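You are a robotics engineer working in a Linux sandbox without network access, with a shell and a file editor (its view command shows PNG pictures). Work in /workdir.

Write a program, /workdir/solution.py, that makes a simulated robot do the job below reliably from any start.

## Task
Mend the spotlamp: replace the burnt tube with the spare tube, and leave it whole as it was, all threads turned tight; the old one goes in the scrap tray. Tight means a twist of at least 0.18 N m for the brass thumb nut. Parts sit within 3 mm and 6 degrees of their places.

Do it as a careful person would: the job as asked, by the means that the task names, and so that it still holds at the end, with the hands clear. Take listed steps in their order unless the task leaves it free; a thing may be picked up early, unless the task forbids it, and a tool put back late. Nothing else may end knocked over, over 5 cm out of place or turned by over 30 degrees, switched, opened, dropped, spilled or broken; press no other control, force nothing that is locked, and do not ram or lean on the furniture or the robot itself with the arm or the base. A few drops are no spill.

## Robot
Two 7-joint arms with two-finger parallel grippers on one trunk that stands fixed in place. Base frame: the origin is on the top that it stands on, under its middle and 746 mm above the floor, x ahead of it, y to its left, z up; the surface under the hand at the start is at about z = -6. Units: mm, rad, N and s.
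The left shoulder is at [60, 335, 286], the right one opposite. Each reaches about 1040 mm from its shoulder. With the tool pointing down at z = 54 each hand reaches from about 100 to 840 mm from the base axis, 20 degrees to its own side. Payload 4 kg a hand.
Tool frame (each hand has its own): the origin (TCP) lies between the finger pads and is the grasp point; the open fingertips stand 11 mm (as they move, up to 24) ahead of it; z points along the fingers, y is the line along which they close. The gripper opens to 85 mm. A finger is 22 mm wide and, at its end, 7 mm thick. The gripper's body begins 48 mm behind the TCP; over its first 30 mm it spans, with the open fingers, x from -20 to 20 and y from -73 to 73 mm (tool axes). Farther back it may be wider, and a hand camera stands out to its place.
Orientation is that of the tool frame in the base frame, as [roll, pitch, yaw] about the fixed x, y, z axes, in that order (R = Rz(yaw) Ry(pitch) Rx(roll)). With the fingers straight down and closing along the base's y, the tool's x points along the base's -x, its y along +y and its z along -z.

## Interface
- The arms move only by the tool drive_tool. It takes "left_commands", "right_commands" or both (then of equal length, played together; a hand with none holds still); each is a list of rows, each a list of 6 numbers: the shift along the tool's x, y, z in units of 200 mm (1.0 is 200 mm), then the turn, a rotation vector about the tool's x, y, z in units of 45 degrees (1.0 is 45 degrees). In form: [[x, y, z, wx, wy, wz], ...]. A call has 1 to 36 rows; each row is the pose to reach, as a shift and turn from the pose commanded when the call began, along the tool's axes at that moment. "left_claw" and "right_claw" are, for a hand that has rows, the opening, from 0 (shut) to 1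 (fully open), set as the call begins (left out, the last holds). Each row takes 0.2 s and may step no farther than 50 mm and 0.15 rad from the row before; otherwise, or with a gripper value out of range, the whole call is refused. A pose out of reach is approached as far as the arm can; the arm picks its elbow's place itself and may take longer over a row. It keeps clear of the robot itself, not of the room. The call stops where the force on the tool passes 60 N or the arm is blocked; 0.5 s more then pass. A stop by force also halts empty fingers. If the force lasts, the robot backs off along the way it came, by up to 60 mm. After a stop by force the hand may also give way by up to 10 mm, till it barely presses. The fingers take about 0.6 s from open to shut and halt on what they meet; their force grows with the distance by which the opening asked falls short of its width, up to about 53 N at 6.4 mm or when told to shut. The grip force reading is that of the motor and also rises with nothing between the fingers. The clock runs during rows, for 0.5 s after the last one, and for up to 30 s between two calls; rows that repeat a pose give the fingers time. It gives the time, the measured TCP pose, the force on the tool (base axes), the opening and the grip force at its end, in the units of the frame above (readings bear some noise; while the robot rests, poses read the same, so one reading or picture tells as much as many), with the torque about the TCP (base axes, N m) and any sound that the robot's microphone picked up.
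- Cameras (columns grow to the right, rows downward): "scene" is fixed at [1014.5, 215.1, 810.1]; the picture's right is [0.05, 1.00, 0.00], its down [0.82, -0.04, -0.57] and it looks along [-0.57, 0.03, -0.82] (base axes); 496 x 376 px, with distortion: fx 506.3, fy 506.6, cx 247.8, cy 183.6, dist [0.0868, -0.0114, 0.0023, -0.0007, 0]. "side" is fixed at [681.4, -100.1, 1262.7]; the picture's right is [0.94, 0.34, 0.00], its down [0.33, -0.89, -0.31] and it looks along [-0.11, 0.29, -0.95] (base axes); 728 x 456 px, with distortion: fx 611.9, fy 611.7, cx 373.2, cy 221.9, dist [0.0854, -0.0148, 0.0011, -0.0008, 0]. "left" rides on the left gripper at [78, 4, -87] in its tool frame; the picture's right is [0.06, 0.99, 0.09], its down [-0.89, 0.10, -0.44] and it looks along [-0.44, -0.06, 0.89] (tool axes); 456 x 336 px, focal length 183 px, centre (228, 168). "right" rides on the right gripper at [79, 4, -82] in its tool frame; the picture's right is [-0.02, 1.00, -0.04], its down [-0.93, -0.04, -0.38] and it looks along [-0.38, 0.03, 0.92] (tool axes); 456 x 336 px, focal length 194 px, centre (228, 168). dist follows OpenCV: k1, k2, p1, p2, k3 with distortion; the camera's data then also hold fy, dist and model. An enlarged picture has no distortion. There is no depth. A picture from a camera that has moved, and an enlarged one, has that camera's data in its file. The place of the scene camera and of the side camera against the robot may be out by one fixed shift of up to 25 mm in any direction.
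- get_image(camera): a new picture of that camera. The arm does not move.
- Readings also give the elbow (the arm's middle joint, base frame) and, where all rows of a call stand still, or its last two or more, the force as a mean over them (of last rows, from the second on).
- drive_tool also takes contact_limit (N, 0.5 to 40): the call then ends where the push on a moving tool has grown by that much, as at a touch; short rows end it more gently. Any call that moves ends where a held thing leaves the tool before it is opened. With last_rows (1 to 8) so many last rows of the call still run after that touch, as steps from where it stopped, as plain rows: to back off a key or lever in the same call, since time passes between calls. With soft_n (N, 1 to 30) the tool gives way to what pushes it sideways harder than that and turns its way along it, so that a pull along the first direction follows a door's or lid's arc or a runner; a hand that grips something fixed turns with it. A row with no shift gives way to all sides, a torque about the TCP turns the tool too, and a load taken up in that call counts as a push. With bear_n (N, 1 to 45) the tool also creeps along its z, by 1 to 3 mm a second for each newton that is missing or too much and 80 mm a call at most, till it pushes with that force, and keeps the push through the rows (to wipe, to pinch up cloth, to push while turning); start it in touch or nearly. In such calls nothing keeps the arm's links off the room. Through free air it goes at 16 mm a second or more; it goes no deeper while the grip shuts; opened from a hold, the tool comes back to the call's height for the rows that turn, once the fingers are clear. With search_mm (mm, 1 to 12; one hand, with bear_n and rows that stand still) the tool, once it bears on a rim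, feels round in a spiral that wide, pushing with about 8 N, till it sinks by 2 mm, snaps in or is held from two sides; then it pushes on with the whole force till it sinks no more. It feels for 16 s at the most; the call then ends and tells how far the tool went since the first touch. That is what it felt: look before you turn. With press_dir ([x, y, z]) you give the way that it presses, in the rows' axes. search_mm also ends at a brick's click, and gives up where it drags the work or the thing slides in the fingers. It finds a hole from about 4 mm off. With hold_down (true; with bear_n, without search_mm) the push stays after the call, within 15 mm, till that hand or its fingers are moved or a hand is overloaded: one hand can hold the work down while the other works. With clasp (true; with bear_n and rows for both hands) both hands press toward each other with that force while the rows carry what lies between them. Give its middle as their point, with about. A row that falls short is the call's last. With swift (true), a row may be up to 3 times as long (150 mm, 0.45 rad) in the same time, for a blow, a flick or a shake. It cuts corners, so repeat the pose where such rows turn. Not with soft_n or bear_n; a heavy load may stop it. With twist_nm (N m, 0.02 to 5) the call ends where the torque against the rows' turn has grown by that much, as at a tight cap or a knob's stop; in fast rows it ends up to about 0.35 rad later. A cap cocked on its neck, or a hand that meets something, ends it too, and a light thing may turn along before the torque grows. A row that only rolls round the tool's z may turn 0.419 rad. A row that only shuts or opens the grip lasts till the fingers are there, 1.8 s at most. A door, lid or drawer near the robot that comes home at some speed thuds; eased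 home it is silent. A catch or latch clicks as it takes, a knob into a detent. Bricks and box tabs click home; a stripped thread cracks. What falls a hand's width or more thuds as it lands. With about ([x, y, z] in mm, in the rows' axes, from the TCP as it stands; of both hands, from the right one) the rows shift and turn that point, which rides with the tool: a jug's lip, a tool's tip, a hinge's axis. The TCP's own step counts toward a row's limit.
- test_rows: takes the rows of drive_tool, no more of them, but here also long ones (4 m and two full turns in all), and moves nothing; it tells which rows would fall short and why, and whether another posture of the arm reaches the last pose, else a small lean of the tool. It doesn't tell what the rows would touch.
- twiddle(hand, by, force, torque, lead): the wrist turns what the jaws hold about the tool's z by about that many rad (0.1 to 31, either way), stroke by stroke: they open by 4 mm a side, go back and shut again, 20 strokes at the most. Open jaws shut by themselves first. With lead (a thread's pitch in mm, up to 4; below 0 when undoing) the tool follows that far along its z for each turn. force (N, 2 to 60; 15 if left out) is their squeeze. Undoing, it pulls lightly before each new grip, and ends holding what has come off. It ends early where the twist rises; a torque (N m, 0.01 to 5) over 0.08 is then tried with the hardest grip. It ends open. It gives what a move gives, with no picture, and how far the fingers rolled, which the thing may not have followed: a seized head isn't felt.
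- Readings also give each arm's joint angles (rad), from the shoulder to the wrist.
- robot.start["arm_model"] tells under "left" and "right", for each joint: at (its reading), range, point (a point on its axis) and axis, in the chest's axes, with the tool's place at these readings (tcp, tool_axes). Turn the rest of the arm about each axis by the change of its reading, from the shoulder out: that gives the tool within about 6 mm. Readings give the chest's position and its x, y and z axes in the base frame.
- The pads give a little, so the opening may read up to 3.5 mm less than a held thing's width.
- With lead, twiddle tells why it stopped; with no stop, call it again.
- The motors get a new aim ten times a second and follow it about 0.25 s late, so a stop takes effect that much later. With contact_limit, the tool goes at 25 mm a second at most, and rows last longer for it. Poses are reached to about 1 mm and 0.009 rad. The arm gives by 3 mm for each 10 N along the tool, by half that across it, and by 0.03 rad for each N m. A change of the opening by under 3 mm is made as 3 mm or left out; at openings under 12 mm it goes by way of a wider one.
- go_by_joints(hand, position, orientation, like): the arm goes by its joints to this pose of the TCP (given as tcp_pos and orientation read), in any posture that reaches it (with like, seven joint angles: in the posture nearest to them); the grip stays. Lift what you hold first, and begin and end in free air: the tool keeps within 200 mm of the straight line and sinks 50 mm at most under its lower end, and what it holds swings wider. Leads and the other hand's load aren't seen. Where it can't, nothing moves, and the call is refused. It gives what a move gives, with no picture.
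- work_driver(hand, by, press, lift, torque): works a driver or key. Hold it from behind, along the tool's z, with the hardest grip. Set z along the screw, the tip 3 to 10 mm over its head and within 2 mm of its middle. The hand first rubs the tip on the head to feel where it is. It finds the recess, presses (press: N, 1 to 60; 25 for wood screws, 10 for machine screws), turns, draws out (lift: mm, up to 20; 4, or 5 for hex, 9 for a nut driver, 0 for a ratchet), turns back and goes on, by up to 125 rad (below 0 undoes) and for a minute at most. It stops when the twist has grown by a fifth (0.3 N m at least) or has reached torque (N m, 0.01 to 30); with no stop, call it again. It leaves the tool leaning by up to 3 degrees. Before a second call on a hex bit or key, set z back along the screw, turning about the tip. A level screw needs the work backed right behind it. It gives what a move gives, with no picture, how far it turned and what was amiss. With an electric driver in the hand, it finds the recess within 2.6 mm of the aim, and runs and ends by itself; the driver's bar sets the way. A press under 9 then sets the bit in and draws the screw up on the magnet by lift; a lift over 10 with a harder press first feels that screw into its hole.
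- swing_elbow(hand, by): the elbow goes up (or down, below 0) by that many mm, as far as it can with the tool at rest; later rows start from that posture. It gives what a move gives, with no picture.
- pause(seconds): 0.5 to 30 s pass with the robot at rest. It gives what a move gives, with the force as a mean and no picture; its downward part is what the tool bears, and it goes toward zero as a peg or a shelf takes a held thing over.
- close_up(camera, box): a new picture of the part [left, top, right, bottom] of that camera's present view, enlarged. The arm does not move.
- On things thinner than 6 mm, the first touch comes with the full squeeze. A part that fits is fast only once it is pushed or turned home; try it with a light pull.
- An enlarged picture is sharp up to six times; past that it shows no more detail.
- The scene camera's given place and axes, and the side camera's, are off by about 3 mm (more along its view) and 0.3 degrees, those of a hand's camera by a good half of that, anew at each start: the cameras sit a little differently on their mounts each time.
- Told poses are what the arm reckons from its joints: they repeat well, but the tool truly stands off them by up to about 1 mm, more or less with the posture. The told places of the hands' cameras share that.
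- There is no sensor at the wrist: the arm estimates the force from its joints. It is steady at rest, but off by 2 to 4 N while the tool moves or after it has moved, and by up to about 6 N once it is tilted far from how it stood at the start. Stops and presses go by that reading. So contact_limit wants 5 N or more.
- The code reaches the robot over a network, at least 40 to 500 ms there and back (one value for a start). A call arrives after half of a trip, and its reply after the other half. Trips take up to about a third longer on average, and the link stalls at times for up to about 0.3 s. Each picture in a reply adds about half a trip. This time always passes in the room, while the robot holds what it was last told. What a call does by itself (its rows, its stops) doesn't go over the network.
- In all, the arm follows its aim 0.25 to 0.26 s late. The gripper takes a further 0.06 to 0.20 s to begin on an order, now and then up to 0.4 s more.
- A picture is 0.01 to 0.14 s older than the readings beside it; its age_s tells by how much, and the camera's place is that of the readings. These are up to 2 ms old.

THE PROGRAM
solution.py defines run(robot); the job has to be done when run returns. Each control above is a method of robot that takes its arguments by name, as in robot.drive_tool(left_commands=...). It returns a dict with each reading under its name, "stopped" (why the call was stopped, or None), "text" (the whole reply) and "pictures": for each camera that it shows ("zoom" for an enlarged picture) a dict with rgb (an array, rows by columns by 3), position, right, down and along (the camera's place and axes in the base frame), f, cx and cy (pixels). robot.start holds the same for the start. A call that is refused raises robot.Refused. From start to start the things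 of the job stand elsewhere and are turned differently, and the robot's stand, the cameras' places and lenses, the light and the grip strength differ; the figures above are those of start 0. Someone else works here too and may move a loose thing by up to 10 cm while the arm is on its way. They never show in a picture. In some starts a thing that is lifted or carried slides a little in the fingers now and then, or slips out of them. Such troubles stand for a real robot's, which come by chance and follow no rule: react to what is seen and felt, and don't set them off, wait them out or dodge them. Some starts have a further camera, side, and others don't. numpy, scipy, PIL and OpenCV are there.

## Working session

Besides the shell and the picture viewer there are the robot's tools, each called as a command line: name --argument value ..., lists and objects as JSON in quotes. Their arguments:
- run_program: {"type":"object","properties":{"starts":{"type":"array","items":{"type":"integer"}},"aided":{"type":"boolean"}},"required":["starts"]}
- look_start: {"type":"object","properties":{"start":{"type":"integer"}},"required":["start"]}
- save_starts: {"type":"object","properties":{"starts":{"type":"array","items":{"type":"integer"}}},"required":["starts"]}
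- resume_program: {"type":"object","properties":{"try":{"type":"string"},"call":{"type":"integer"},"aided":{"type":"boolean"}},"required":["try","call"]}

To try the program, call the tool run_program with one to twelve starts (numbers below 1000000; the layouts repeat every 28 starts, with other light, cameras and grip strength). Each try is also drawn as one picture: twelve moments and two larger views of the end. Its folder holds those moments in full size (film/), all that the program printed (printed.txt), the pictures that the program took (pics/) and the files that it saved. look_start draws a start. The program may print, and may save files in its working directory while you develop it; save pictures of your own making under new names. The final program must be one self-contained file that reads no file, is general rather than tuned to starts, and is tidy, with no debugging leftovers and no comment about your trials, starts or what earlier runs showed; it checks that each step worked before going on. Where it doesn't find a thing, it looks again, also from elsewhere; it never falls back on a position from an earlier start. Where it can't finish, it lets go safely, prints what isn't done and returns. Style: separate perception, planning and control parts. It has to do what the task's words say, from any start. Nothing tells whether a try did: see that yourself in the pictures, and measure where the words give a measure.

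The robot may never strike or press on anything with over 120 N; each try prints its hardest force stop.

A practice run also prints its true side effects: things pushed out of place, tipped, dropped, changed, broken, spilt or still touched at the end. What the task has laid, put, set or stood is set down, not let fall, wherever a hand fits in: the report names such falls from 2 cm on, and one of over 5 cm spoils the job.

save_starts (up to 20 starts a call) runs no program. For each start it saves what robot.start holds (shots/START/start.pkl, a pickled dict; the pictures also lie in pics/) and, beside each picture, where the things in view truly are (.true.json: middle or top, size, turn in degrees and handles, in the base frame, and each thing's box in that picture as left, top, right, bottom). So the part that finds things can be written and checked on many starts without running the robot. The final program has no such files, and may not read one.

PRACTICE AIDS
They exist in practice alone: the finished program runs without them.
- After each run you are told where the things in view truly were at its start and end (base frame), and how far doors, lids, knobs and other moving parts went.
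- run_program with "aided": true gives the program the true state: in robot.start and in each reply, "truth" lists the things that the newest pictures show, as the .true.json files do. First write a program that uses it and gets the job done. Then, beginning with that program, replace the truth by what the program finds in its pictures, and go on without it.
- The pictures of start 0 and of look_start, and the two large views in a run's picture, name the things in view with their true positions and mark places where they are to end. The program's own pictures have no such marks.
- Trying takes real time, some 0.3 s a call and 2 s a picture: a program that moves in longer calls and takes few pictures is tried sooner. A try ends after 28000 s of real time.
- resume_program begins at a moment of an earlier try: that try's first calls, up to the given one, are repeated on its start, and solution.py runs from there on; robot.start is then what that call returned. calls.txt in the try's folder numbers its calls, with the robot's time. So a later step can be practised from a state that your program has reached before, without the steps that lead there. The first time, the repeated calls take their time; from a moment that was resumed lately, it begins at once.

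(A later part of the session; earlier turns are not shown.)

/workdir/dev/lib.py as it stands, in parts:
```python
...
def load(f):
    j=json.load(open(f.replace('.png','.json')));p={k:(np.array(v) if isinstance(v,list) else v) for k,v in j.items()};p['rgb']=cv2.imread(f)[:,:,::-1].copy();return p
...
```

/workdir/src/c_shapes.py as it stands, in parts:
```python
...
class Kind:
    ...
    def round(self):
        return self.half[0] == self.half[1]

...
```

```bash
cd /workdir && cat src/h_job.py
```

```text
# ======================================================================================
# Control: getting to know the place
# ======================================================================================

HIGH = 370.   # a height of the TCP from which the hand clears all that stands on the table
MOUNT_PLAY = (2, 2, 6, 0.004, 0.004, 0.004)


def rise(hand):
    hand.travel(Pose(at_height(hand.pose.p, max(HIGH, hand.pose.p[2])), hand.pose.R))
    if hand.contorted:
        hand.straighten()


def park(hand):
    """Take an arm out of the other one's way."""
    rest = SHOULDERS[hand.side] * (1, 1.5, 1) + (230, 0, 130)
    rise(hand)
    hand.travel(Pose(rest, tool_axes(azimuth(hand.side, rest) + 2 * np.sign(hand.wrist))))


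def lamp_guesses(robot, hands, pictures):
    """Where the lamp may be: by the pictures at hand, then with the arms aside, then from the hands."""
    def guesses(views):
        return [pose for pose in guess_lamps(views) if pose.p[0] > 200 and norm(pose.p) < 900][:2]

    yield from guesses([View(picture) for picture in pictures.values()])
    for hand in hands.values():
        park(hand)
    fixed = [camera for camera in robot.start["pictures"] if camera not in hands]
    yield from guesses([View(robot.get_image(camera=camera)["pictures"][camera]) for camera in fixed])
    for hand, share in product(hands.values(), (1., 0.2)):
        point = vec(520, share * SHOULDERS[hand.side][1], 0)
        take_over(hands, hand.side).travel(hand.viewpoint(point, 460, azimuth(hand.side, point)))
        yield from guesses([hand.look_wide()])


def take_over(hands, side):
    """Get one hand ready high over the table, with the other one parked."""
    for hand in hands.values():
        if hand.side != side:
            park(hand)
    rise(hands[side])
    return hands[side]


def sight_lamp(robot, hands, pictures):
    """Find the lamp; returns the hand that is to do the job, a first fit and the view that gave it."""
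    for guess in lamp_guesses(robot, hands, pictures):
        hand = take_over(hands, choose_side(guess))
        top = guess((0, 0, NUT_SEAT))
        hand.travel(hand.viewpoint(top, 360, azimuth(hand.side, top) + np.copysign(2.2, hand.wrist)))
        view = hand.look(top, 150)
        fit = fit_shut_lamp(guess, view)
        trace("sight", guess.p, fit.pose.p, fit.scale, fit.support)  # DEV
        if fit.support > 0.55:
            return hand, fit, view
    raise Trouble("the lamp is not to be found")


def look_round(hand, top):
    """Pairs of pictures all round the lamp, and of the table between the lamp and the robot."""
    way, near, pairs = np.sign(hand.wrist), at_height(0.55 * top, top[2]), [hand.look_in_depth()]
    for point, angle in ((near, 0.8), (top + 110 * towards(azimuth(hand.side, top)), 0.), (near, -0.8), (top, -2.2)):
        hand.travel(hand.viewpoint(point, 370, azimuth(hand.side, point) + way * angle))
        pairs.append(hand.look_in_depth())
    return pairs


def calibrate(hand, bench, fit, views):
    """Look at the lamp from four sides; from that, its pose and size and the error of the hand's camera."""
    top, way = fit.pose((0, 0, NUT_SEAT * fit.scale)), np.sign(hand.wrist)
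    out = azimuth(hand.side, top)
    views = views + [hand.look(top, 120)]
    for angle, lean in ((2.3, way * towards(out)), (0.78, towards(out - np.pi / 2)),
                        (-0.78, -way * towards(out)), (-2.3, np.zeros(3))):
        poses = [hand.viewpoint(top, 175, out + way * angle, size * lean) for size in (0.3, 0., -0.3)]
        hand.travel(max(poses, key=lambda pose: min(bench.clearance(pose), 30)))
        views += [hand.look(fit.pose((GRILLE.corners(*span) + GRILLE.seat * UP) * fit.scale), 8)
                  for span in ((-1, -0.3), (0.3, 1))]
    for reach in (7, 3):
        fit = fit_shape(SHUT_LAMP, fit.pose, fit.scale, views, (15, 15, 15, FIXED, FIXED, 0.2), reach,
                        stretch=0.05, mount_play=MOUNT_PLAY)
    trace("lamp", SHUT_LAMP, fit.pose, fit, 1, views); trace(fit.scale, views[0].mount)  # DEV
    if fit.support < 0.72:
        raise Trouble("the pictures of the lamp do not agree")
    hand.mount = views[0].mount
    return fit


# ======================================================================================
# Control: finding, taking and putting parts
# ======================================================================================

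@dataclass(eq=False)
class Part:
    name: str
    kind: Kind
    fitted: bool = False      # whether it sits in the lamp
    seat: tuple = (0., 0.)    # where it belongs there
    raised: float = 0.        # how far a nut stands over that on its thread
    pose: Pose = None         # where it was last seen or left
    aside: Pose = None        # its place on the table while the lamp is open


class Fitter:
    """The working hand's skills. Each checks its outcome and raises Trouble where that is amiss."""

    def __init__(self, hand, bench, lamp, parts):
        self.hand, self.bench, self.lamp, self.scale, self.parts = hand, bench, lamp, bench.scale, parts
        self.table = lamp.p[2]
        self.busy = None   # the part that is being handled, till it lies where it should
        self.held = None   # its pose in the tool's frame, while the fingers have it

    def seat_of(self, part, z=None):
        z = part.kind.seat + part.raised if z is None else z
        return Pose(self.lamp(vec(*part.seat, z) * self.scale), self.lamp.R)

    def holds(self, kind):
        return abs(self.hand.opening - kind.width * self.scale) < 2.4 and self.hand.reading("grasp_force") > 5

    def balls(self):
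        """Balls in the tool's frame that cover the hand and what it holds."""
        if self.held is None:
            return np.vstack([HAND_BALLS, OPEN_FINGER_BALLS])
        kind = self.busy.kind
        rim = np.vstack([kind.corners(-share, share) for share in (1, 0.33)]) * (1, 1, 0) * self.scale
        return np.vstack([HAND_BALLS, np.c_[self.held(rim), np.full(len(rim), kind.rest)]])

    def fly(self, target, opening=None):
        """Go to a pose over and round what stands on the table."""
        hand, stride = self.hand, 45 if self.held is None else 30
        path = self.bench.route(hand.wrist, hand.pose, target, self.balls(), self.lamp, stride)
        gap = min(self.bench.clearance(pose, self.balls()) for pose in path); gap < 20 and trace("GAP", gap)  # DEV
        hand.follow(path, opening)

    # ---- looking

    def go_over(self, point, distance, headings=(), slant=0.25):
        """Put the camera over a point, at one of the headings if any are given. False if there is no room."""
        hand, bench, balls = self.hand, self.bench, self.balls()

        def cost(pose):
            too_low = max(bench.safe_height(pose, balls, self.lamp) - 12 - pose.p[2], 0)
            return bench.awkwardness(pose) + norm(pose.p - point) + 300 * norm(pose.R[:2, 2]) + 30 * too_low

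        headings = headings or azimuth(hand.side, point) + np.arange(-2, 2.1, 0.5)
        tool = min((hand.viewpoint(point, distance + extra, heading, slant=slant)
                    for heading, extra in product(headings, (0, 25, 50, 80, 120))), key=cost)
        if bench.clearance(tool) < 0:
            return False
        self.fly(tool, WIDE_OPEN if self.held is None else None)
        return True

    def pictures_of(self, kind, pose):
        spans = [(-1, 1)] if kind.round or kind is TRAY else [(-1, -0.2), (0.2, 1)]
        views = [self.hand.look(pose(kind.corners(*span) * self.scale)) for span in spans]
        if self.held is not None:
            load = self.busy.kind
            size = vec(*load.half, load.rest) * self.scale + 1.5
            for view in views:
                view.covers.append((self.hand.pose * self.held, [(-size, size + load.top * self.scale * UP)]))
        return views

    def guesses(self, part):
        """Where a part may be: where it was, then wherever pictures from farther and farther off show one."""
        kind, hand = part.kind, self.hand
        out = azimuth(hand.side, self.lamp.p)
        feet = [self.table + (kind.seat if part.fitted else kind.rest) * self.scale]
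        outlooks = [(self.lamp.p + 210 * towards(out + angle), 430, both_ways(out + angle), 380)
                    for angle in (0, 1, -1)]
        outlooks.append((0.55 * self.lamp.p, 430, (), 380))
        if part.pose is not None:
            yield part.pose.unrolled()
            outlooks = [(part.pose.p, 270, (), 150), (part.pose.p, 400, both_ways(out + 1.5), 300)] + outlooks
            if part is self.busy and self.bench.by_lamp(self.lamp, 100, part.pose.p):
                feet += [self.table + z * self.scale for z in (kind.seat, kind.seat + 14)]
        twins = [other.pose for other in self.parts if other is not part and other.kind is kind and other.pose]
        for centre, distance, headings, radius in outlooks:
            if self.go_over(centre, distance, headings):
                view = hand.look_wide()
                for foot in feet:
                    places = guess_places(kind, self.scale, view, foot, centre, radius)
                    yield from [pose for pose in places if all(apart(pose.p, twin.p) > 15 for twin in twins)][:2]

    def locate(self, part, headings=()):
        """Measure where a part lies now; returns the pictures that show it."""
        kind = part.kind
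        slant = max((kind.half[0] * self.scale + 10) / 175 - self.hand.foresight, 0.25)
        for guess in self.guesses(part):
            outlook = (150, headings, 0.) if kind.round else (175, headings or both_ways(guess.yaw), slant)
            if self.go_over(guess((0, 0, kind.top * self.scale)), *outlook):
                views = self.pictures_of(kind, guess)
                pose = recognise(kind, guess, self.scale, views)
                if pose is not None:
                    part.pose = pose.facing((part.pose or pose).R[:, 0])
                    return views
        raise Trouble(f"the {part.name} is not to be found")

    def locate_lamp(self, topmost, by_studs, headings):
        """Measure the lamp by its topmost part and, where they are bare, more closely by its studs."""
        topmost.pose = self.seat_of(topmost)
        views = self.locate(topmost, headings)
        self.lamp = level(at_height(topmost.pose.p, self.table), topmost.pose.yaw)
        if by_studs:
            self.lamp = self.measure_studs((-STUD_X, STUD_X)) or self.lamp
        for part in self.parts:
            if part.fitted and part is not topmost:
                part.pose = self.seat_of(part)
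        return views

    def measure_studs(self, ends):
        """The lamp's pose by the tops of one stud or both, if they show where they should."""
        views = [self.hand.look(self.lamp(vec(x, 0, STUD_TOP) * self.scale)) for x in ends]
        play = (3, 3, 0.1, FIXED, FIXED, 0.03 if len(ends) > 1 else FIXED)
        fit = max((fit_shape(STUDS, self.lamp.shifted(offset), self.scale, views, play, 1.)
                   for offset in product((0, -1.2, 1.2), (0, -1.2, 1.2), (0,))), key=lambda f: f.snugness)
        trace("studs", STUDS, self.lamp, fit, fit.snugness, views)  # DEV
        return fit.pose if fit.snugness > 0.45 else None

    def check_hold(self):
        """See how the part lies in the fingers now."""
        hand, kind = self.hand, self.busy.kind
        if not self.holds(kind):
            raise Trouble(f"the {self.busy.name} has left the fingers")
        guess, tips = hand.pose * self.held, hand.pose((0, 0, 18))
        facing, pivot = guess.facing(hand.pose.R[:, 0]), guess.inverse()(tips)
        views = [hand.look(facing(kind.corners(*span) * self.scale), 14)
                 for span in ([(-1, 1)] if kind.round else [(-1, 0.2), (0.5, 1)])]
        pose = recognise(kind, guess, self.scale, views, kind.slack, pivot, tries=250)
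        if pose is None:
            raise Trouble(f"the {self.busy.name} does not show in the fingers as it should")
        trace("held", (hand.pose.inverse() * pose).p - self.held.p, np.degrees(turn_of(hand.pose.R.T @ pose.R @ self.held.R.T)))  # DEV
        self.held = hand.pose.inverse() * pose

    # ---- taking and putting

    def reach_for(self, part, tool):
        """Bring the open fingers round a part, with a last look that it still lies there."""
        hand, kind = self.hand, part.kind
        gap = (3 if part.fitted else TUBE_GAP) if kind.tubular else 7
        way = tool.R[:, 2]
        self.fly(tool.shifted(-32 * way), kind.width * self.scale + 2 * gap)
        hand.trim(tool.shifted(-32 * way), [(0, 0, 20)], 0.7, 4)
        seen = recognise(kind, part.pose, self.scale, self.pictures_of(kind, part.pose), (4, 4, 0.3) + (FIXED,) * 3, least=0.5)
        if seen is None or apart(seen.p, part.pose.p) > 3:
            raise Trouble(f"the {part.name} is no longer where it was")
        if self.press_on(tool, way, 0.) > 3.5:
            raise Trouble(f"the fingers met something on their way to the {part.name}")
        hand.trim(tool.shifted(way * min((hand.pose.p - tool.p) @ way, 0)), [(0, 0, 20)], 0.5, 6)

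    def press_on(self, tool, way, beyond, stride=4.):
        """Go toward a pose, and a little beyond it, till the tool bears. Returns how far short it ends."""
        hand, short = self.hand, (tool.p - self.hand.pose.p) @ way
        for _ in range(4):
            slow = min(short + beyond, 2 * beyond)
            hand.slide(way, [(short + beyond - slow, stride), (slow, 1.)])
            before, short = short, (tool.p - hand.pose.p) @ way
            if self.held is not None and not self.holds(self.busy.kind):
                raise Trouble(f"the {self.busy.name} has left the fingers")
            if short < 2 or before - short < 1.5:
                break
            stride = 1.5
        trace("short", short, (hand.pose.p - tool.p)[:2])  # DEV
        return short

    def drag(self, part, by):
        """Slide the lamp over the table by the part that lies between the open fingers."""
        hand, opening = self.hand, self.hand.opening
        hand.set_fingers(0)
        hand.slide(unit(by), [(norm(by), 2)], 25)
        hand.set_fingers(opening)
        self.back_off()

    def grip_for(self, part, goal):
        return self.bench.choose_grip(part.kind, part.pose, goal, self.lamp)

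    def take(self, part, grip):
        """Pick a part up and lift it clear of the studs."""
        hand, kind = self.hand, part.kind
        self.reach_for(part, part.pose * grip)
        hand.set_fingers(kind.width * self.scale - 4 if kind.tubular else 0)
        if not self.holds(kind):
            raise Trouble(f"the fingers missed the {part.name}")
        self.lift(part, hand.pose.inverse() * part.pose)

    def lift(self, part, held):
        """Raise a part till it is free; if it hangs askew and binds, set it level again."""
        self.busy, self.held, part.fitted = part, held, False
        hand, start = self.hand, self.hand.pose * held
        on_studs = self.bench.by_lamp(self.lamp, 0, start.p) and not part.kind.tubular
< truncated lines 292-396 >
...iner", RETAINER, True)
        self.plates = [self.grille, self.screen, self.retainer]
        self.housing, self.tray = Part("lamp housing", HOUSING, True), Part("scrap tray", TRAY)
        self.burnt, self.spare = Part("burnt tube", BURNT, True), Part("spare tube", SPARE)

    def steps(self):
        """What is to be done, in order, as (words, method, arguments)."""
        return [("find the lamp, the spare tube and the scrap tray", self.survey),
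                *((f"take off the {nut.name}", self.undo_nut, nut) for nut in self.nuts),
                *((f"take off the {plate.name}", self.lift_off, plate) for plate in self.plates),
                ("put the burnt tube in the scrap tray", self.scrap_burnt),
                ("fit the spare tube", self.fit_spare),
                *((f"put back the {plate.name}", self.put_back, plate) for plate in self.plates[::-1]),
                *((f"screw the {nut.name} tight", self.do_up_nut, nut) for nut in self.nuts)]

    def persist(self, step, *arguments):
        """Do a step, with new tries after mishaps. Returns whether it got done."""
        for attempt in range(TRIES):
            try:
                if attempt and self.fitter:
                    self.fitter.recover()
                step(*arguments)
                return True
            except (Trouble, self.robot.Refused) as trouble:
                print(f"Setback: {trouble}.")
                trace("SETBACK", trouble)  # DEV
        return False

    def withdraw(self):
        """Set down what the hand still holds, open it and take it clear of the work."""
        fitter = self.fitter
        if fitter is None:
            return
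        hand = fitter.hand
        with suppress(Trouble, self.robot.Refused):
            if fitter.held is not None:
                fitter.lay_aside()
        with suppress(Trouble, self.robot.Refused):
            if fitter.held is not None:
                fitter.put_down_here()
            hand.set_fingers(hand.opening + 6)
            rise(hand)

    def locate_lamp(self, headings=()):
        topmost = next(part for part in self.plates + [self.housing] if part.fitted)
        by_studs = self.spare.fitted and not any(nut.fitted for nut in self.nuts)
        return self.fitter.locate_lamp(topmost, by_studs, headings)

    def survey(self):
        pictures, self.pictures, self.fitter = self.pictures, {}, None
        hand, fit, view = sight_lamp(self.robot, self.hands, pictures)
        pairs = look_round(hand, fit.pose((0, 0, NUT_SEAT)))
        hand.light = np.median([pair[0].light for pair in pairs])
        fit = calibrate(hand, Bench(hand.side, pairs, fit.pose, fit.scale), fit, [view])
        for view in sum(pairs, ()):
            view.remount(hand.mount)
        lamp = level(fit.pose.p, fit.pose.yaw).facing(fit.pose.p - SHOULDERS[hand.side])
        bench = Bench(hand.side, pairs, lamp, fit.scale)
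        self.fitter = Fitter(hand, bench, lamp, [*self.plates, *self.nuts, self.burnt, self.spare, self.tray])
        for part in (self.spare, self.tray):
            self.fitter.locate(part)
        obstacles = [(part.kind, part.pose) for part in (self.spare, self.tray)]
        on_table = [self.grille, self.screen, *self.nuts]
        for part, place in zip(on_table, bench.lay_out([part.kind for part in on_table], lamp, obstacles)):
            part.aside = place
        trace("aside", [(p.aside.p[:2].round(), round(np.degrees(p.aside.yaw))) for p in on_table], "tall", bench.tall.n)  # DEV

    def grasp_nut(self, nut):
        """Bring the open fingers round a nut on its stud; if the arm barely reaches it, draw the lamp nearer."""
        fitter, hand = self.fitter, self.fitter.hand
        for _ in range(5):
            self.locate_lamp()
            fitter.locate(nut)
            if apart(nut.pose.p, fitter.seat_of(nut).p) > 5:
                raise Trouble("the lamp has been moved")
            tool = level(nut.pose.p, hand.heading) * grip_on(NUT, fitter.scale, 0.)
            fitter.reach_for(nut, tool)
            excess = stretch_to(hand.side, tool.shifted(12 * UP)) - EASY_REACH
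            if excess < 10:
                return
            fitter.drag(nut, -min(excess, 30) * towards(azimuth(hand.side, tool.p)))
        raise Trouble(f"the {nut.name} is out of reach")

    def stand_over(self, nut, least_rise=0.):
        """Set the open hand upright round a nut on its stud, with its wrist clear of the stops."""
        fitter, hand = self.fitter, self.fitter.hand
        lowest = (fitter.seat_of(nut, NUT_SEAT) * grip_on(NUT, fitter.scale, 0.)).p[2]
        point = at_height(nut.pose.p, np.clip(hand.pose.p[2], lowest + least_rise, lowest + THREAD + 1))
        upright = Pose(point, tool_axes(hand.heading + np.clip(hand.wrist, -2.2, 2.2) - hand.wrist))
        hand.travel(upright)
        hand.trim(upright, [(0, 0, 20), (0, 0, -40)], 0.6, 5)

    def run_nut(self, nut, by, spells):
        """Spin a free nut along its thread, in spells. Returns whether it came up against something."""
        fitter = self.fitter
        for _ in range(spells):
            self.stand_over(nut)
            ended, rolled = fitter.hand.twiddle(by, 50., RUNNING_TWIST)
            nut.raised = np.clip(nut.raised - rolled * PITCH / (2 * np.pi), 0, THREAD)
            if "nothing" in ended or "left the" in ended:
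                fitter.busy, nut.fitted = nut, False
                raise Trouble(f"the {nut.name} has left the fingers")
            if ended:
                return "torque asked for" in ended
        return False

    def wrench_nut(self, nut, way, bearing, enough):
        """Give a seated nut a slow, hard turn, bearing down so that the lamp stays put. Returns the twist it took."""
        hand = self.fitter.hand
        self.stand_over(nut, 2.)
        hand.set_fingers(0)
        hand.drive([STILL] * 5, bear_n=bearing)
        slack, most = hand.twist, 0.
        for _ in range(3):
            hand.roll(way * 0.16, 0.025, bear_n=bearing, twist_nm=enough + 0.15)
            most = max(most, way * (hand.twist - slack))
            if most > enough:
                break
        hand.drive([Pose(-2 * UP, np.eye(3))] * 3, hand.opening + 10)
        trace("wrench", slack, most)  # DEV
        return most

    def measure_rise(self, nut):
        """Leave a nut on its stud and see, from aslant and from above, how far it stands over the grille."""
        fitter = self.fitter
        fitter.back_off()
        nut.pose = fitter.seat_of(nut)
        views = fitter.pictures_of(NUT, nut.pose) + fitter.locate(nut)
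        pose = recognise(NUT, nut.pose, fitter.scale, views, (3, 3, 4) + (FIXED,) * 3, least=0.6) or nut.pose
        nut.raised = np.clip(pose.p[2] - fitter.seat_of(nut, NUT_SEAT).p[2], 0, THREAD)
        trace("raised", nut.raised)  # DEV

    def free_nut(self):
        """A nut that was let go at the very end of its thread binds; a turn in and out in one grip frees it."""
        hand = self.fitter.hand
        for turn_in in (1.3, 2., 2.):
            hand.travel(Pose(hand.pose.p, tool_axes(hand.heading - hand.wrist - 0.7)))
            hand.set_fingers(0)
            hand.roll(turn_in)
            if not any(hand.roll(-by, twist_nm=0.2) for by in (turn_in, 3.)):
                return
            hand.set_fingers(hand.opening + 10)

    def undo_nut(self, nut):
        fitter = self.fitter
        if not nut.fitted:
            return
        self.grasp_nut(nut)
        for bearing in BEARINGS:
            if nut.raised < 2.5:
                self.wrench_nut(nut, -1, bearing, LOOSENING_TWIST)
            if not self.run_nut(nut, -17., 5):
                break
            if nut.raised > 2.5:
                self.free_nut()
                break
        if not fitter.holds(NUT):
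            self.measure_rise(nut)
            raise Trouble(f"the {nut.name} did not come off")
        fitter.lift(nut, grip_on(NUT, fitter.scale, 0.).inverse())
        seat = fitter.seat_of(self.grille)
        grille = recognise(GRILLE, seat, fitter.scale, fitter.pictures_of(GRILLE, seat))
        if grille is not None and grille(vec(*nut.seat, 0))[2] > seat.p[2] + 5 and grille.tilt > 0.025:
            fitter.put_down_here()
            fitter.busy, nut.fitted = None, True
            raise Trouble(f"the lamp comes up with the {nut.name}")
        fitter.lay_aside()

    def lift_off(self, plate):
        fitter = self.fitter
        if plate.fitted:
            if plate is self.retainer:   # it goes on top of the grille, which saves room
                fitter.locate(self.grille)
                under = self.grille.pose
                plate.aside = level(at_height(under.p, fitter.table + GRILLE.top * fitter.scale), under.yaw)
            self.locate_lamp()
            fitter.take(plate, fitter.grip_for(plate, plate.aside or fitter.seat_of(plate)))
            fitter.lay_aside()

    def scrap_burnt(self):
        fitter, burnt, tray = self.fitter, self.burnt, self.tray

        def bed():
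            return level(at_height(tray.pose.p, fitter.table + (TRAY_FLOOR + TUBE_RADIUS) * fitter.scale), tray.pose.yaw)

        if burnt.fitted:
            views = self.locate_lamp()
            seat = burnt_seat(fitter.lamp, fitter.scale, views)
            if seat is None:
                raise Trouble("none of the tubes looks burnt")
            burnt.seat = self.spare.seat = (0., seat)
            burnt.pose = fitter.seat_of(burnt)
        else:
            fitter.locate(burnt)
        fitter.take(burnt, fitter.grip_for(burnt, bed()))
        fitter.locate(tray)
        if not fitter.set_down(bed()):
            raise Trouble("something is in the way in the scrap tray")
        burnt.pose = bed()
        fitter.locate(burnt)
        fitter.locate(tray)
        ends = bed().inverse()(burnt.pose(BURNT.corners() * fitter.scale)) / fitter.scale
        if (np.abs(ends) > (TRAY_X + 3, TRAY_Y + 3, 11)).any():
            raise Trouble("the burnt tube does not lie in the scrap tray")
        fitter.busy = None

    def lower_into(self, tool, above, span):
        """From just over what it must pass, lower the held part till it bears. Returns how far short that is."""
        fitter, hand = self.fitter, self.fitter.hand
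        hand.travel(tool.shifted(above * UP), stride=5)
        hand.trim(tool.shifted(above * UP), fitter.held([(span, 0, 0), (-span, 0, 0)]), 0.4)
        return fitter.press_on(tool, -UP, 5., 2.)

    def check_seated(self, part):
        """Let go of a part that feels home, and see that it is."""
        fitter = self.fitter
        fitter.let_go(2.5 if part.kind.tubular else 6.)
        fitter.locate(part)
        ends = vec(part.kind.half[0], 0, 0) * [[1], [-1]] if part.kind.tubular else part.kind.corners()
        off = norm(part.pose.facing(fitter.lamp.R[:, 0])(ends) - fitter.seat_of(part)(ends), axis=1).max()
        trace("off", off)  # DEV
        if off > 2.8:
            raise Trouble(f"the {part.name} lies {off:.0f} mm off its seat")
        fitter.busy, part.fitted = None, True

    def fit_spare(self):
        fitter, spare = self.fitter, self.spare
        fitter.locate(spare)
        fitter.take(spare, fitter.grip_for(spare, fitter.seat_of(spare)))
        self.locate_lamp()
        above = (BLOCK_TOP - SEAT_Z + TUBE_RADIUS) * fitter.scale + 2
        for nudge in (0., -0.7, 0.7):
            fitter.bring_over(fitter.seat_of(spare), above + 40)
            views = fitter.pictures_of(HOUSING, fitter.lamp)
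            lamp = recognise(HOUSING, fitter.lamp, fitter.scale, views, least=0.55)
            if lamp is None:
                raise Trouble("the lamp has been moved")
            fitter.lamp = lamp
            goal = fitter.seat_of(spare).shifted(nudge * lamp.R[:, 0])
            if self.lower_into(fitter.bench.choose_put(SPARE, fitter.held, goal, lamp)[0], above, TUBE_HALF) < 2.5:
                return self.check_seated(spare)
            fitter.lift(spare, fitter.held)
        raise Trouble("the spare tube does not go into its seat")

    def put_back(self, plate):
        """Lower a plate over the studs. They are measured with the hand turned as it will be, so its errors cancel."""
        fitter = self.fitter
        fitter.locate(plate)
        grip = fitter.grip_for(plate, fitter.seat_of(plate))
        self.locate_lamp([(fitter.seat_of(plate) * grip).yaw])
        goal, above = fitter.seat_of(plate), (STUD_TOP - plate.kind.seat) * fitter.scale + 2.5
        fitter.take(plate, grip)
        for nudge in (0 * EY, EY, -EY, EX, -EX):
            tool = fitter.bring_over(goal.shifted(1.3 * goal.R @ nudge), above + 24)
            if abs(self.lower_into(tool, above, STUD_X)) < 2.5:
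                return self.check_seated(plate)
            fitter.lift(plate, fitter.held)
        raise Trouble(f"the {plate.name} does not go onto the studs")

    def start_nut(self, nut):
        """Set a nut on its stud, so far that the threads meet."""
        fitter, hand = self.fitter, self.fitter.hand
        self.locate_lamp()
        nut.pose = level(at_height(nut.pose.p, fitter.table), 0.)
        fitter.locate(nut)
        fitter.take(nut, fitter.grip_for(nut, fitter.seat_of(nut)))
        for _ in range(3):
            fitter.go_over(fitter.seat_of(nut, STUD_TOP).p, 150, slant=0.)
            lamp = fitter.measure_studs(nut.seat[:1])
            if lamp is None:
                raise Trouble("the lamp has been moved")
            fitter.lamp = lamp
            tool = fitter.bring_over(fitter.seat_of(nut, STUD_TOP - NUT_PILOT), NUT_PILOT + 26)
            if 2.5 < self.lower_into(tool, NUT_PILOT + 2.5, 0.) < NUT_PILOT + 4:
                hand.drive([STILL] * 2, bear_n=8, search_mm=3)
            if fitter.holds(NUT) and abs(hand.pose.p[2] - tool.p[2]) < 2.5:
                nut.fitted, nut.raised = True, THREAD
                nut.pose = fitter.seat_of(nut)
                fitter.busy = fitter.held = None
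                return
            fitter.lift(nut, fitter.held)
        raise Trouble(f"the {nut.name} does not go onto its stud")

    def do_up_nut(self, nut):
        """Screw a nut down from the thread's start. It is tight if it took the twist, turns no further and is home."""
        self.undo_nut(nut)
        self.start_nut(nut)
        for bearing in BEARINGS:
            if (self.run_nut(nut, 15., 4) and nut.raised < 1.8
                    and self.wrench_nut(nut, 1, bearing, FULL_TWIST) > LEAST_TWIST and self.run_nut(nut, 0.35, 1)):
                self.measure_rise(nut)
                if nut.raised < 3:
                    return print(f"The {nut.name} is tight.")
                break
        raise Trouble(f"the {nut.name} did not come tight on the grille")


def run(robot):
    job = Job(robot)
    steps = job.steps()
    while steps and job.persist(*steps[0][1:]):
        steps.pop(0)
    job.withdraw()
    print("Not done: " + "; ".join(step[0] for step in steps) + "." if steps else "The spotlamp is mended.")
```

View /workdir/runs/026_start22/film.png

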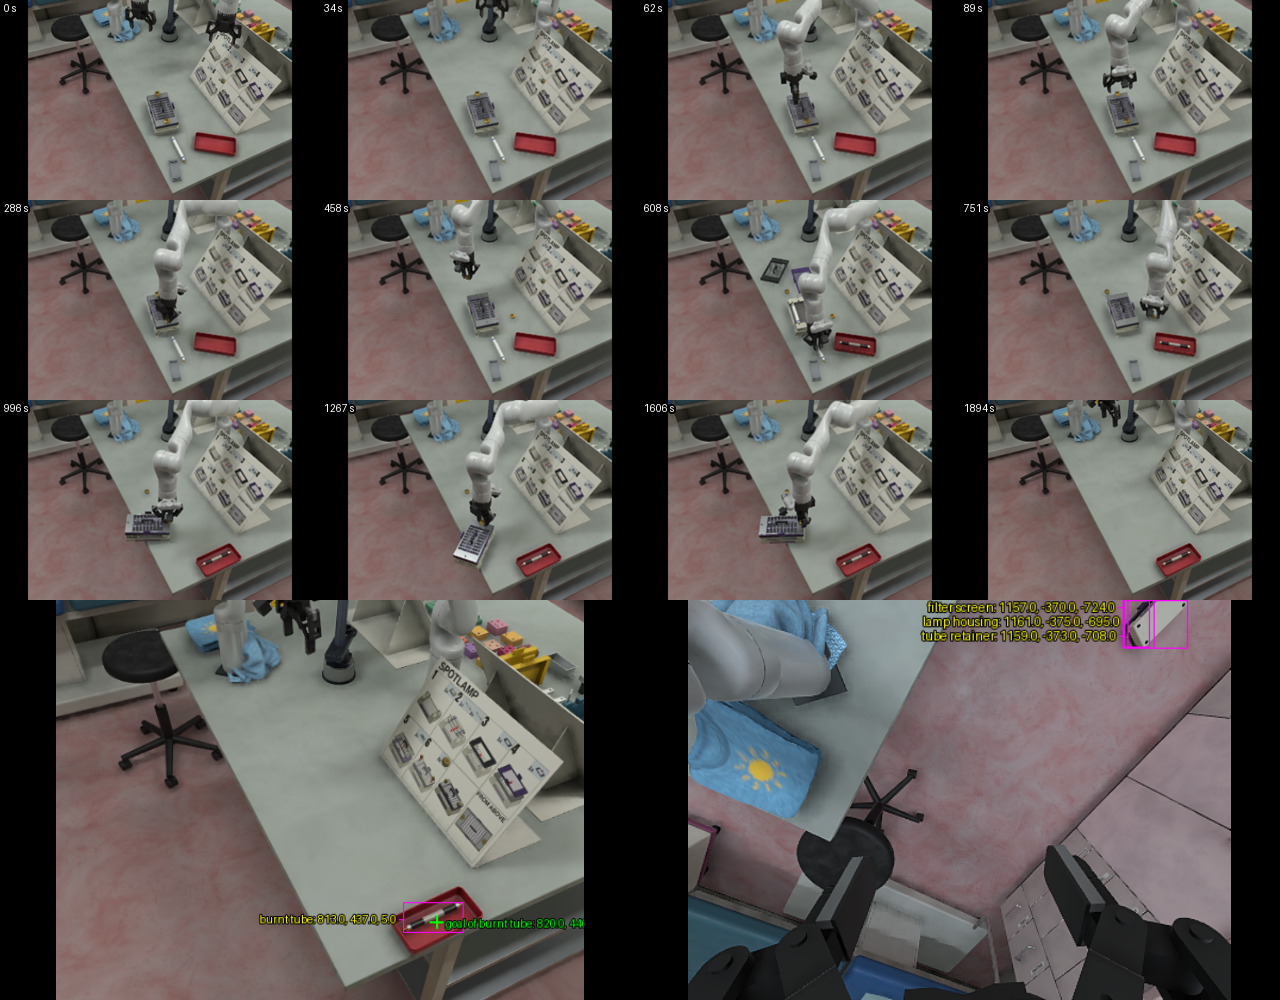

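```bash
cd /workdir && cat src/g_hand.py && sed -n 288,400p src/h_job.py && cat dev/build.py
```

```text
# ======================================================================================
# Control: one arm with its gripper and camera
# ======================================================================================

TOUCH = 6.5   # N: a push that counts as a touch
WIDE_OPEN = 85.
STILL = Pose(np.zeros(3), np.eye(3))


class Hand:
    def __init__(self, robot, side):
        self.robot, self.side, self.reply = robot, side, robot.start
        self.mount, self.light = np.zeros(6), None
        self.lens = robot.start["pictures"].get(side) or robot.get_image(camera=side)["pictures"][side]
        first = View(self.lens)
        self.camera = self.pose.inverse() * Pose(first.eye, first.axes)
        edge = self.pose.R.T @ first.ray((first.centre[0], 0))
        self.foresight = edge[0] / edge[2]   # how far the camera sees ahead of itself, as a share of the distance

    def reading(self, name):
        return self.reply[f"{self.side}_{name}"]

    @property
    def pose(self):
        return Pose(vec(*self.reading("tcp_pos")), Rotation.from_euler("xyz", self.reading("orientation")).as_matrix())

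    @property
    def heading(self):
        return heading_and_lean(self.pose.R)[0]

    @property
    def opening(self):
        return self.reading("grip_width")

    @property
    def wrist(self):
        return self.reading("joint angles")[6] * (-1 if self.side == "left" else 1)

    @property
    def twist(self):
        """The torque that resists a clockwise turn of the upright tool."""
        return self.reading("wrist_torque")[2]

    @property
    def contorted(self):
        """Whether the shoulder faces away from the hand, where it soon meets its stop."""
        return abs(wrap(self.reading("joint angles")[0] + azimuth(self.side, self.pose.p))) > 1.5

    def straighten(self):
        """Bring the arm into its plain posture, the elbow up, with the tool a little higher."""
        roll = wrist_angle(self.side, self.pose) * (-1 if self.side == "left" else 1)
        plain = [-azimuth(self.side, self.pose.p), 0.3, 0., 1.3, 0., 1.5, roll]
        self.reply = self.robot.go_by_joints(hand=self.side, position=(self.pose.p + 50 * UP).tolist(),
                                             orientation=self.reading("orientation"), like=[float(x) for x in plain])

    def drive(self, steps, opening=None, **options):
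        """Play poses that are given from the present aim. Returns why it stopped, if it did."""
        rows = [[float(x) for x in (*step.p / 200, *turn_of(step.R) / (np.pi / 4))] for step in steps]
        options[f"{self.side}_commands"] = rows
        if opening is not None:
            options[f"{self.side}_claw"] = float(np.clip(opening / WIDE_OPEN, 0, 1))
        self.reply = self.robot.drive_tool(**options)
        return self.reply["stopped"]

    def follow(self, path, opening=None):
        """Go along poses through free air."""
        for poses in (path, path[-1:]):
            self._play(poses, opening)
            if norm(self.reading("wrist_force")) > 2 * TOUCH:
                raise Trouble("the hand has met something")
            if norm(self.pose.p - path[-1].p) < 8:
                return
        raise Trouble("the arm does not reach that far")

    def _play(self, path, opening):
        poses = [self.pose]
        for pose in path:
            last = poses[-1]
            step = last.inverse() * pose
            count = int(max(norm(step.p) / 48, norm(turn_of(step.R)) / 0.145)) + 1
            poses += [last * step.part_way((k + 1) / count) for k in range(count)]
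        while len(poses) > 1:
            steps = [poses[0].inverse() * pose for pose in poses[1:37]]
            steps = list(takewhile(lambda s: norm(turn_of(s.R)) < 3, steps))
            stopped = self.drive(steps, opening)
            if stopped:
                raise Trouble(stopped)
            poses = poses[len(steps):]

    def travel(self, target, opening=None, stride=45.):
        self.follow(path_through(self.side, stations(self.side, self.wrist, self.pose, target), stride), opening)

    def trim(self, target, points, tolerance, tries=10):
        """Nudge the tool till these points of it stand over their places at the target pose."""
        target = lean_into_reach(self.side, target)
        for attempt in range(tries):
            error = target(points) - self.pose(points)
            if norm(error[:, :2], axis=1).max() < tolerance * (1 + attempt / tries) and abs(error[:, 2].mean()) < 1:
                return
            stopped = self.drive([(self.pose.inverse() * target).part_way(0.7)] * 2)
            if stopped:
                raise Trouble(stopped)

    def slide(self, direction, legs, limit=TOUCH):
        """Go straight by (distance, stride) legs, or till the tool meets something: then tell why."""
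        marks, gone, start = [], 0., self.pose
        for distance, stride in legs:
            if distance > 0:
                marks += list(gone + np.linspace(0, distance, int(distance / stride) + 2)[1:])
                gone += distance
        poses = [start] + [lean_into_reach(self.side, start.shifted(mark * direction), reach=FULL_REACH + 2)
                           for mark in marks]
        for first in range(0, len(marks), 36):
            steps = [poses[first].inverse() * pose for pose in poses[first + 1:first + 37]]
            stopped = self.drive(steps, contact_limit=limit)
            if stopped:
                return stopped
        return None

    def set_fingers(self, opening):
        self.drive([STILL] * 3, opening)

    def roll(self, by, stride=0.14, **options):
        """Turn about the tool's z by less than a half turn, following a nut's thread."""
        angles = np.linspace(0, by, int(abs(by) / stride) + 2)[1:]
        return self.drive([Pose(UP * PITCH * angle / (2 * np.pi), turn(UP * angle)) for angle in angles], **options)

    def twiddle(self, by, force, torque):
        """Turn a nut by finger strokes; returns why that ended early, if it did, and how far they turned."""
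        self.reply = self.robot.twiddle(hand=self.side, by=by, force=force, torque=torque,
                                        lead=float(np.copysign(PITCH, by)))
        return self.reply["stopped"] or "", self.reply.get("fingers rolled", 0.)

    def look(self, points=None, margin=10.):
        """A picture from the hand's camera, enlarged onto the points if there are any."""
        if points is None:
            picture = self.robot.get_image(camera=self.side)["pictures"][self.side]
        else:
            camera = self.pose * self.camera
            whole = View(dict(self.lens, position=camera.p, right=camera.R[:, 0], down=camera.R[:, 1],
                              along=camera.R[:, 2]), self.mount)
            picture = self._enlarge(whole.box_round(points, margin))
        return View(picture, self.mount, self.pose, self.opening, self.light)

    def look_wide(self):
        """All that the camera sees, twice as fine as a plain picture: put together from its quarters."""
        rows, columns = (size // 2 for size in np.shape(self.lens["rgb"])[:2])
        tiles = [[self._enlarge([x, y, x + columns, y + rows]) for x in (0, columns)] for y in (0, rows)]
        rgb = np.vstack([np.hstack([tile["rgb"] for tile in row]) for row in tiles])
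        return View(dict(tiles[0][0], rgb=rgb), self.mount, self.pose, self.opening, self.light)

    def look_in_depth(self):
        """Two plain pictures from places a little apart."""
        first = self.look()
        self.travel(self.pose.shifted(-35 * towards(azimuth(self.side, self.pose.p))))
        return first, self.look()

    def _enlarge(self, box):
        return self.robot.close_up(camera=self.side, box=box)["pictures"]["zoom"]

    def viewpoint(self, point, distance, heading, lean=(0., 0., 0.), slant=0.25):
        """The tool's pose that has the point this far under the camera, and `slant` of that behind it."""
        R = tool_axes(heading, lean)
        tool = Pose(point - R @ (self.camera.p + vec(-slant, 0, 1) * distance), R)
        return lean_into_reach(self.side, tool, point, EASY_REACH)


        """Raise a part till it is free; if it hangs askew and binds, set it level again."""
        self.busy, self.held, part.fitted = part, held, False
        hand, start = self.hand, self.hand.pose * held
        on_studs = self.bench.by_lamp(self.lamp, 0, start.p) and not part.kind.tubular
        free = max(self.table + STUD_TOP * self.scale + 6, start.p[2] + 8) if on_studs else start.p[2] + 22
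        for _ in range(4):
            stopped = hand.slide(UP, [(free - (hand.pose * self.held).p[2], 5)], 10)
            if self.holds(part.kind) and not stopped:
                return
            self.check_hold()
            hanging = hand.pose * self.held
            if on_studs and hanging.tilt > 0.05:
                hand.travel(level(at_height(start.p, hanging.p[2]), start.yaw) * self.held.inverse(), stride=2)
        self.put_down_here()
        raise Trouble(f"the {part.name} sticks")

    def put_down_here(self):
        self.hand.slide(-UP, [(self.hand.pose.p[2] - self.table, 3)], 10)
        self.let_go()

    def bring_over(self, goal, height):
        """Carry the held part over its goal and see how it is held; returns the tool's pose at the goal."""
        kind = self.busy.kind
        self.fly(self.bench.choose_put(kind, self.held, goal, self.lamp)[0].shifted(height * UP))
        self.check_hold()
        return self.bench.choose_put(kind, self.held, goal, self.lamp)[0]

    def set_down(self, place):
        """Lower the held part onto a place and let go of it, unless something is in the way there."""
        tool = self.bring_over(place, 46)
        self.hand.travel(tool.shifted(36 * UP), stride=8)
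        sag = 12 * abs(tool.R[2, 1])   # a tool that leans sideways lands on its lower finger, which sinks as it opens
        if self.press_on(tool, -UP, 7., 5.) > 7 + sag:
            self.hand.travel(tool.shifted(46 * UP), stride=8)
            return False
        if sag > 1.5:
            self.hand.travel(self.hand.pose.shifted(sag * UP))
        self.let_go()
        return True

    def let_go(self, gap=6.):
        hand, part = self.hand, self.busy
        part.pose, self.held = hand.pose * self.held, None
        hand.set_fingers(part.kind.width * self.scale + 2 * gap)
        self.back_off()

    def back_off(self):
        self.hand.travel(self.hand.pose * Pose(-30 * UP, np.eye(3)), stride=10)

    def lay_aside(self):
        """Lay the held part at its place on the table, or at another if that one is taken."""
        part = self.busy
        others = [(other.kind, pose) for other in self.parts if other is not part
                  for pose in [other.aside if other.fitted else other.pose] if pose is not None]
        if part.aside is not None and self.bench.by_lamp(self.lamp, 20, part.aside(part.kind.corners())).any():
            part.aside = None
        for _ in range(3):
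            part.aside = part.aside or self.bench.lay_out([part.kind], self.lamp, others)[0]
            if self.set_down(part.aside):
                self.busy = None
                return
            others.append((NUT, part.aside))
            part.aside = None
        raise Trouble(f"there is no free place for the {part.name}")

    def recover(self):
        """After a mishap, get the hand empty and the part in hand, or astray on the lamp, onto the table."""
        hand, part = self.hand, self.busy
        if self.held is not None and self.holds(part.kind):
            self.lift(part, self.held)
            return self.lay_aside()
        if self.held is not None:
            lost, self.held = hand.pose * self.held, None
            ground = part.kind.seat if self.bench.by_lamp(self.lamp, 0, lost.p) else part.kind.rest
            part.pose = level(at_height(lost.p, self.table + ground * self.scale), lost.yaw)
        hand.set_fingers(hand.opening + 8)
        self.back_off()
        if hand.contorted:
            rise(hand)
        if part is not None:
            self.locate(part)
            if part.pose.p[2] > self.table + 25:
                self.take(part, self.grip_for(part, part.aside or self.seat_of(part)))
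                self.lay_aside()
        self.busy = None


# ======================================================================================
# Control: the job
# ======================================================================================

TRIES = 5
RUNNING_TWIST = 0.12     # N m: more than a free nut takes, and too little to turn the lamp along
FULL_TWIST = 0.4         # what a nut is tightened to, unless the pads slip first
LEAST_TWIST = 0.23       # what it has to take to count as tight
LOOSENING_TWIST = 0.7
BEARINGS = (12, 12, 7, 17, 12)   # N: the push on a nut in one hard turn after another
NUT_PILOT = 6.           # how far a nut drops onto its stud before the threads meet
THREAD = STUD_TOP - NUT_PILOT - NUT_SEAT


class Job:
    def __init__(self, robot):
        self.robot, self.fitter = robot, None
        self.hands = {side: Hand(robot, side) for side in SHOULDERS}
        self.pictures = robot.start["pictures"]
        self.nuts = [Part("far thumb nut", NUT, True, (STUD_X, 0)), Part("near thumb nut", NUT, True, (-STUD_X, 0))]
        self.grille, self.screen = Part("safety grille", GRILLE, True), Part("filter screen", SCREEN, True)
        self.retainer = Part("tube retainer", RETAINER, True)
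        self.plates = [self.grille, self.screen, self.retainer]
        self.housing, self.tray = Part("lamp housing", HOUSING, True), Part("scrap tray", TRAY)
        self.burnt, self.spare = Part("burnt tube", BURNT, True), Part("spare tube", SPARE)

"""build.py final | dev [last_step] | resume RUN STEP [last_step] [extra.py]"""
import sys,glob,base64,re
src=''.join(open(f).read() for f in sorted(glob.glob('/workdir/src/*.py')))
a=sys.argv[1:];ex=open(a.pop()).read() if a[-1].endswith('.py') else ''
if a[0]=='final': src=''.join(l for l in src.splitlines(True) if '# DEV' not in l)
else:
    res=None;last=a[1:]
    if a[0]=='resume':
        f,=glob.glob(f'/workdir/runs/{a[1]}/state_{a[2]}_*.bin');n=int(f.split('_')[-1][:-4]);last=a[3:]
        res=(int(a[2]),n,base64.b64encode(open(f,'rb').read()).decode());print('resume runs/%s at call'%a[1],n)
    src+=open('/workdir/dev/wrap.py').read()+f'\n_RESUME={res!r}\n_LAST={int(last[0]) if last else None}\n'+ex
compile(src,'solution.py','exec');open('/workdir/solution.py','w').write(src)
```

```bash
cd /workdir && cat dev/wrap.py; ls dev; python3 - <<'E'
import json,glob,numpy as np
for s in range(28):
    f=glob.glob(f'shots/{s}/**/*scene*.true.json',recursive=True)[0]
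    d=json.load(open(f))
    L=d if isinstance(d,list) else d.get('things',d)
    for t in L:
        if 'housing' in t.get('name',''):
            m=np.array(t['middle']);print(s,m[:2],t.get('turn',t.get('turned')),round(np.hypot(m[0]-60,m[1]-335)),round(np.hypot(m[0]-60,m[1]+335)))
E
```

```text
# ---------------- DEV WRAPPER
import pickle, base64, zlib, io, traceback, time
np.set_printoptions(precision=2, suppress=True, linewidth=250)
_LOG = open('log.txt', 'w'); _FITS = []; _N = [0]; _TRUTH = []
_KINDS = dict(RETAINER=RETAINER, SCREEN=SCREEN, GRILLE=GRILLE, SPARE=SPARE, BURNT=BURNT, NUT=NUT, TRAY=TRAY)
_TN = dict(RETAINER='tube retainer', SCREEN='filter screen', GRILLE='safety grille', SPARE='spare tube', BURNT='burnt tube', NUT='brass thumb nut', TRAY='scrap tray')
def _nm(o): return next((k for k, v in globals().items() if v is o and k.isupper()), '?')
def _f(x): return '%.3f' % x if isinstance(x, (float, np.floating)) else str(x).replace('\n', '')
def trace(*a):
    if len(a) == 6 and isinstance(a[3], Fit):
        tag, kind, guess, fit, share, views = a; n = _nm(kind)
        T = [t for t in _TRUTH if t['name'] == _TN.get(n, 'lamp housing')]
        t = min(T, key=lambda t: apart(np.array(t['centre']), fit.pose.p), default=None)
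        _FITS.append((_N[0], tag, n, (guess.p, guess.R), (fit.pose.p, fit.pose.R), fit.scale, [(getattr(v, 'call', -1), v.mount, v.tool and (v.tool.p, v.tool.R), v.opening, v.light) for v in views]))
        a = ('#%d' % (len(_FITS) - 1), tag, n, fit.pose.p, 'yaw %.1f tilt %.1f' % (np.degrees(fit.pose.yaw), np.degrees(fit.pose.tilt)), 'd', guess.R.T @ (fit.pose.p - guess.p), 'sup %.2f col %.2f' % (fit.support, share), t and ('TRUE', t['centre'], t['yaw'], t['tilt'], t['foot_top_z'][0]))
    print('  *', *map(_f, a), file=_LOG, flush=True)
_vi = View.__init__
def _vinit(self, *a, **k): _vi(self, *a, **k); self.call = _N[0]
View.__init__ = _vinit
class _Proxy:
    def __init__(s, r): s._r = r; s.start = r.start; s.Refused = r.Refused
    def __getattr__(s, name):
        def call(**k):
            r = getattr(s._r, name)(**k); _N[0] += 1
            if r.get('truth'): _TRUTH[:] = r['truth']
            r.pop('truth', None)
            for c, p in r.get('pictures', {}).items(): _PICS[_N[0]] = dict(p, rgb=cv2.imencode('.jpg', np.asarray(p['rgb'])[:, :, ::-1], [cv2.IMWRITE_JPEG_QUALITY, 97, cv2.IMWRITE_JPEG_SAMPLING_FACTOR, cv2.IMWRITE_JPEG_SAMPLING_FACTOR_444])[1])
            if 'left_tcp_pos' in r and name not in ('get_image', 'close_up'):
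                h = k.get('hand') or ('left' if 'left_commands' in k else 'right' if 'right_commands' in k else _SIDE[0]); _SIDE[0] = h
                hd, le = heading_and_lean(Rotation.from_euler('xyz', r[h + '_orientation']).as_matrix())
                ex = [x[:150] for x in r['text'].split('\n') if not x.startswith(('left_', 'right_', 'chest', 'time_s', 'left joints', 'right joints', 'stopped', 'strokes'))]
                o = {a[:6]: (round(b, 2) if isinstance(b, float) else b) for a, b in k.items() if 'commands' not in a and a != 'hand'}
                print(_N[0], name[:5], h[0], len(k.get(h + '_commands', [])), o or '', 't', r['time_s'], r[h + '_tcp_pos'], 'h%.1f' % np.degrees(hd), np.degrees(le[:2]).round(1), 'F', r[h + '_wrist_force'], 'Tz', r[h + '_wrist_torque'][2], 'w', r[h + '_grip_width'], 'g', r[h + '_grasp_force'], 'j', r[h + '_joint angles'][6], 'j1 %.1f e%.0f' % (r[h + '_joint angles'][0] + azimuth(h, vec(*r[h + '_tcp_pos'])), r[h + '_elbow'][2]), ('STOP ' + r['stopped'][:130].replace('the force on the tool changed by as much as was asked', 'touch').split('; the commanded')[0]) if r['stopped'] else '', ex or '', file=_LOG, flush=True)
            return r
        return call
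_PICS = {}; _SIDE = ['left']
class _P(pickle.Pickler):
    def persistent_id(s, o):
        if isinstance(o, _Proxy): return 'robot'
        if isinstance(o, (Kind, Shape)): return _nm(o)
        if isinstance(o, type) and globals().get(o.__name__) is o and o.__module__ == Job.__module__: return o.__name__
def _dump(job):
    b = io.BytesIO(); _P(b).dump(job.__dict__); return zlib.compress(b.getvalue())
def _undump(data, robot):
    class U(pickle.Unpickler):
        def persistent_load(s, i): return robot if i == 'robot' else globals()[i]
    return U(io.BytesIO(zlib.decompress(data))).load()
_run, _steps = run, Job.steps
def _dev_steps(job):
    first = 0
    if _RESUME:
        first, _N[0], data = _RESUME; job.__dict__.update(_undump(base64.b64decode(data), job.robot)); job.fitter.hand.reply = job.robot.start
    out = []
    for i, st in list(enumerate(_steps(job)))[first:_LAST]:
        k = next(j for j, x in enumerate(st) if callable(x))
        def f(*a, i=i, g=st[k]):
            if i: open('state_%d_%d.bin' % (i, _N[0]), 'wb').write(_dump(job))
            print('== step', i, g.__name__, [getattr(x, 'name', x) for x in a], 'call', _N[0], file=_LOG, flush=True)
            return g(*a)
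        out.append((*st[:k], f, *st[k + 1:]))
    _JOB.append(job)
    return out
Job.steps = _dev_steps; _JOB = []
def run(robot):
    t0 = time.time()
    try:
        _run(_Proxy(robot))
        if 'extra' in globals(): extra(_JOB[0])
    except Exception: print(traceback.format_exc()[-700:]); print(traceback.format_exc(), file=_LOG, flush=True)
    finally: pickle.dump((_FITS, _PICS), open('fits.pkl', 'wb')); print('real %.0f s cpu %.0f' % (time.time() - t0, time.process_time()), file=_LOG, flush=True)
Hand.foresight = 0.3
base.py
build.py
c.sh
ed.py
geo.py
lg.sh
lib.py
lib2.py
maps.py
mont.py
nuts.py
ortho.py
pix.py
summ.py
summ2.py
t1.py
t2.py
t3.py
wrap.pyTraceback (most recent call last):
  File "<stdin>", line 8, in <module>
KeyError: 'middle'
```

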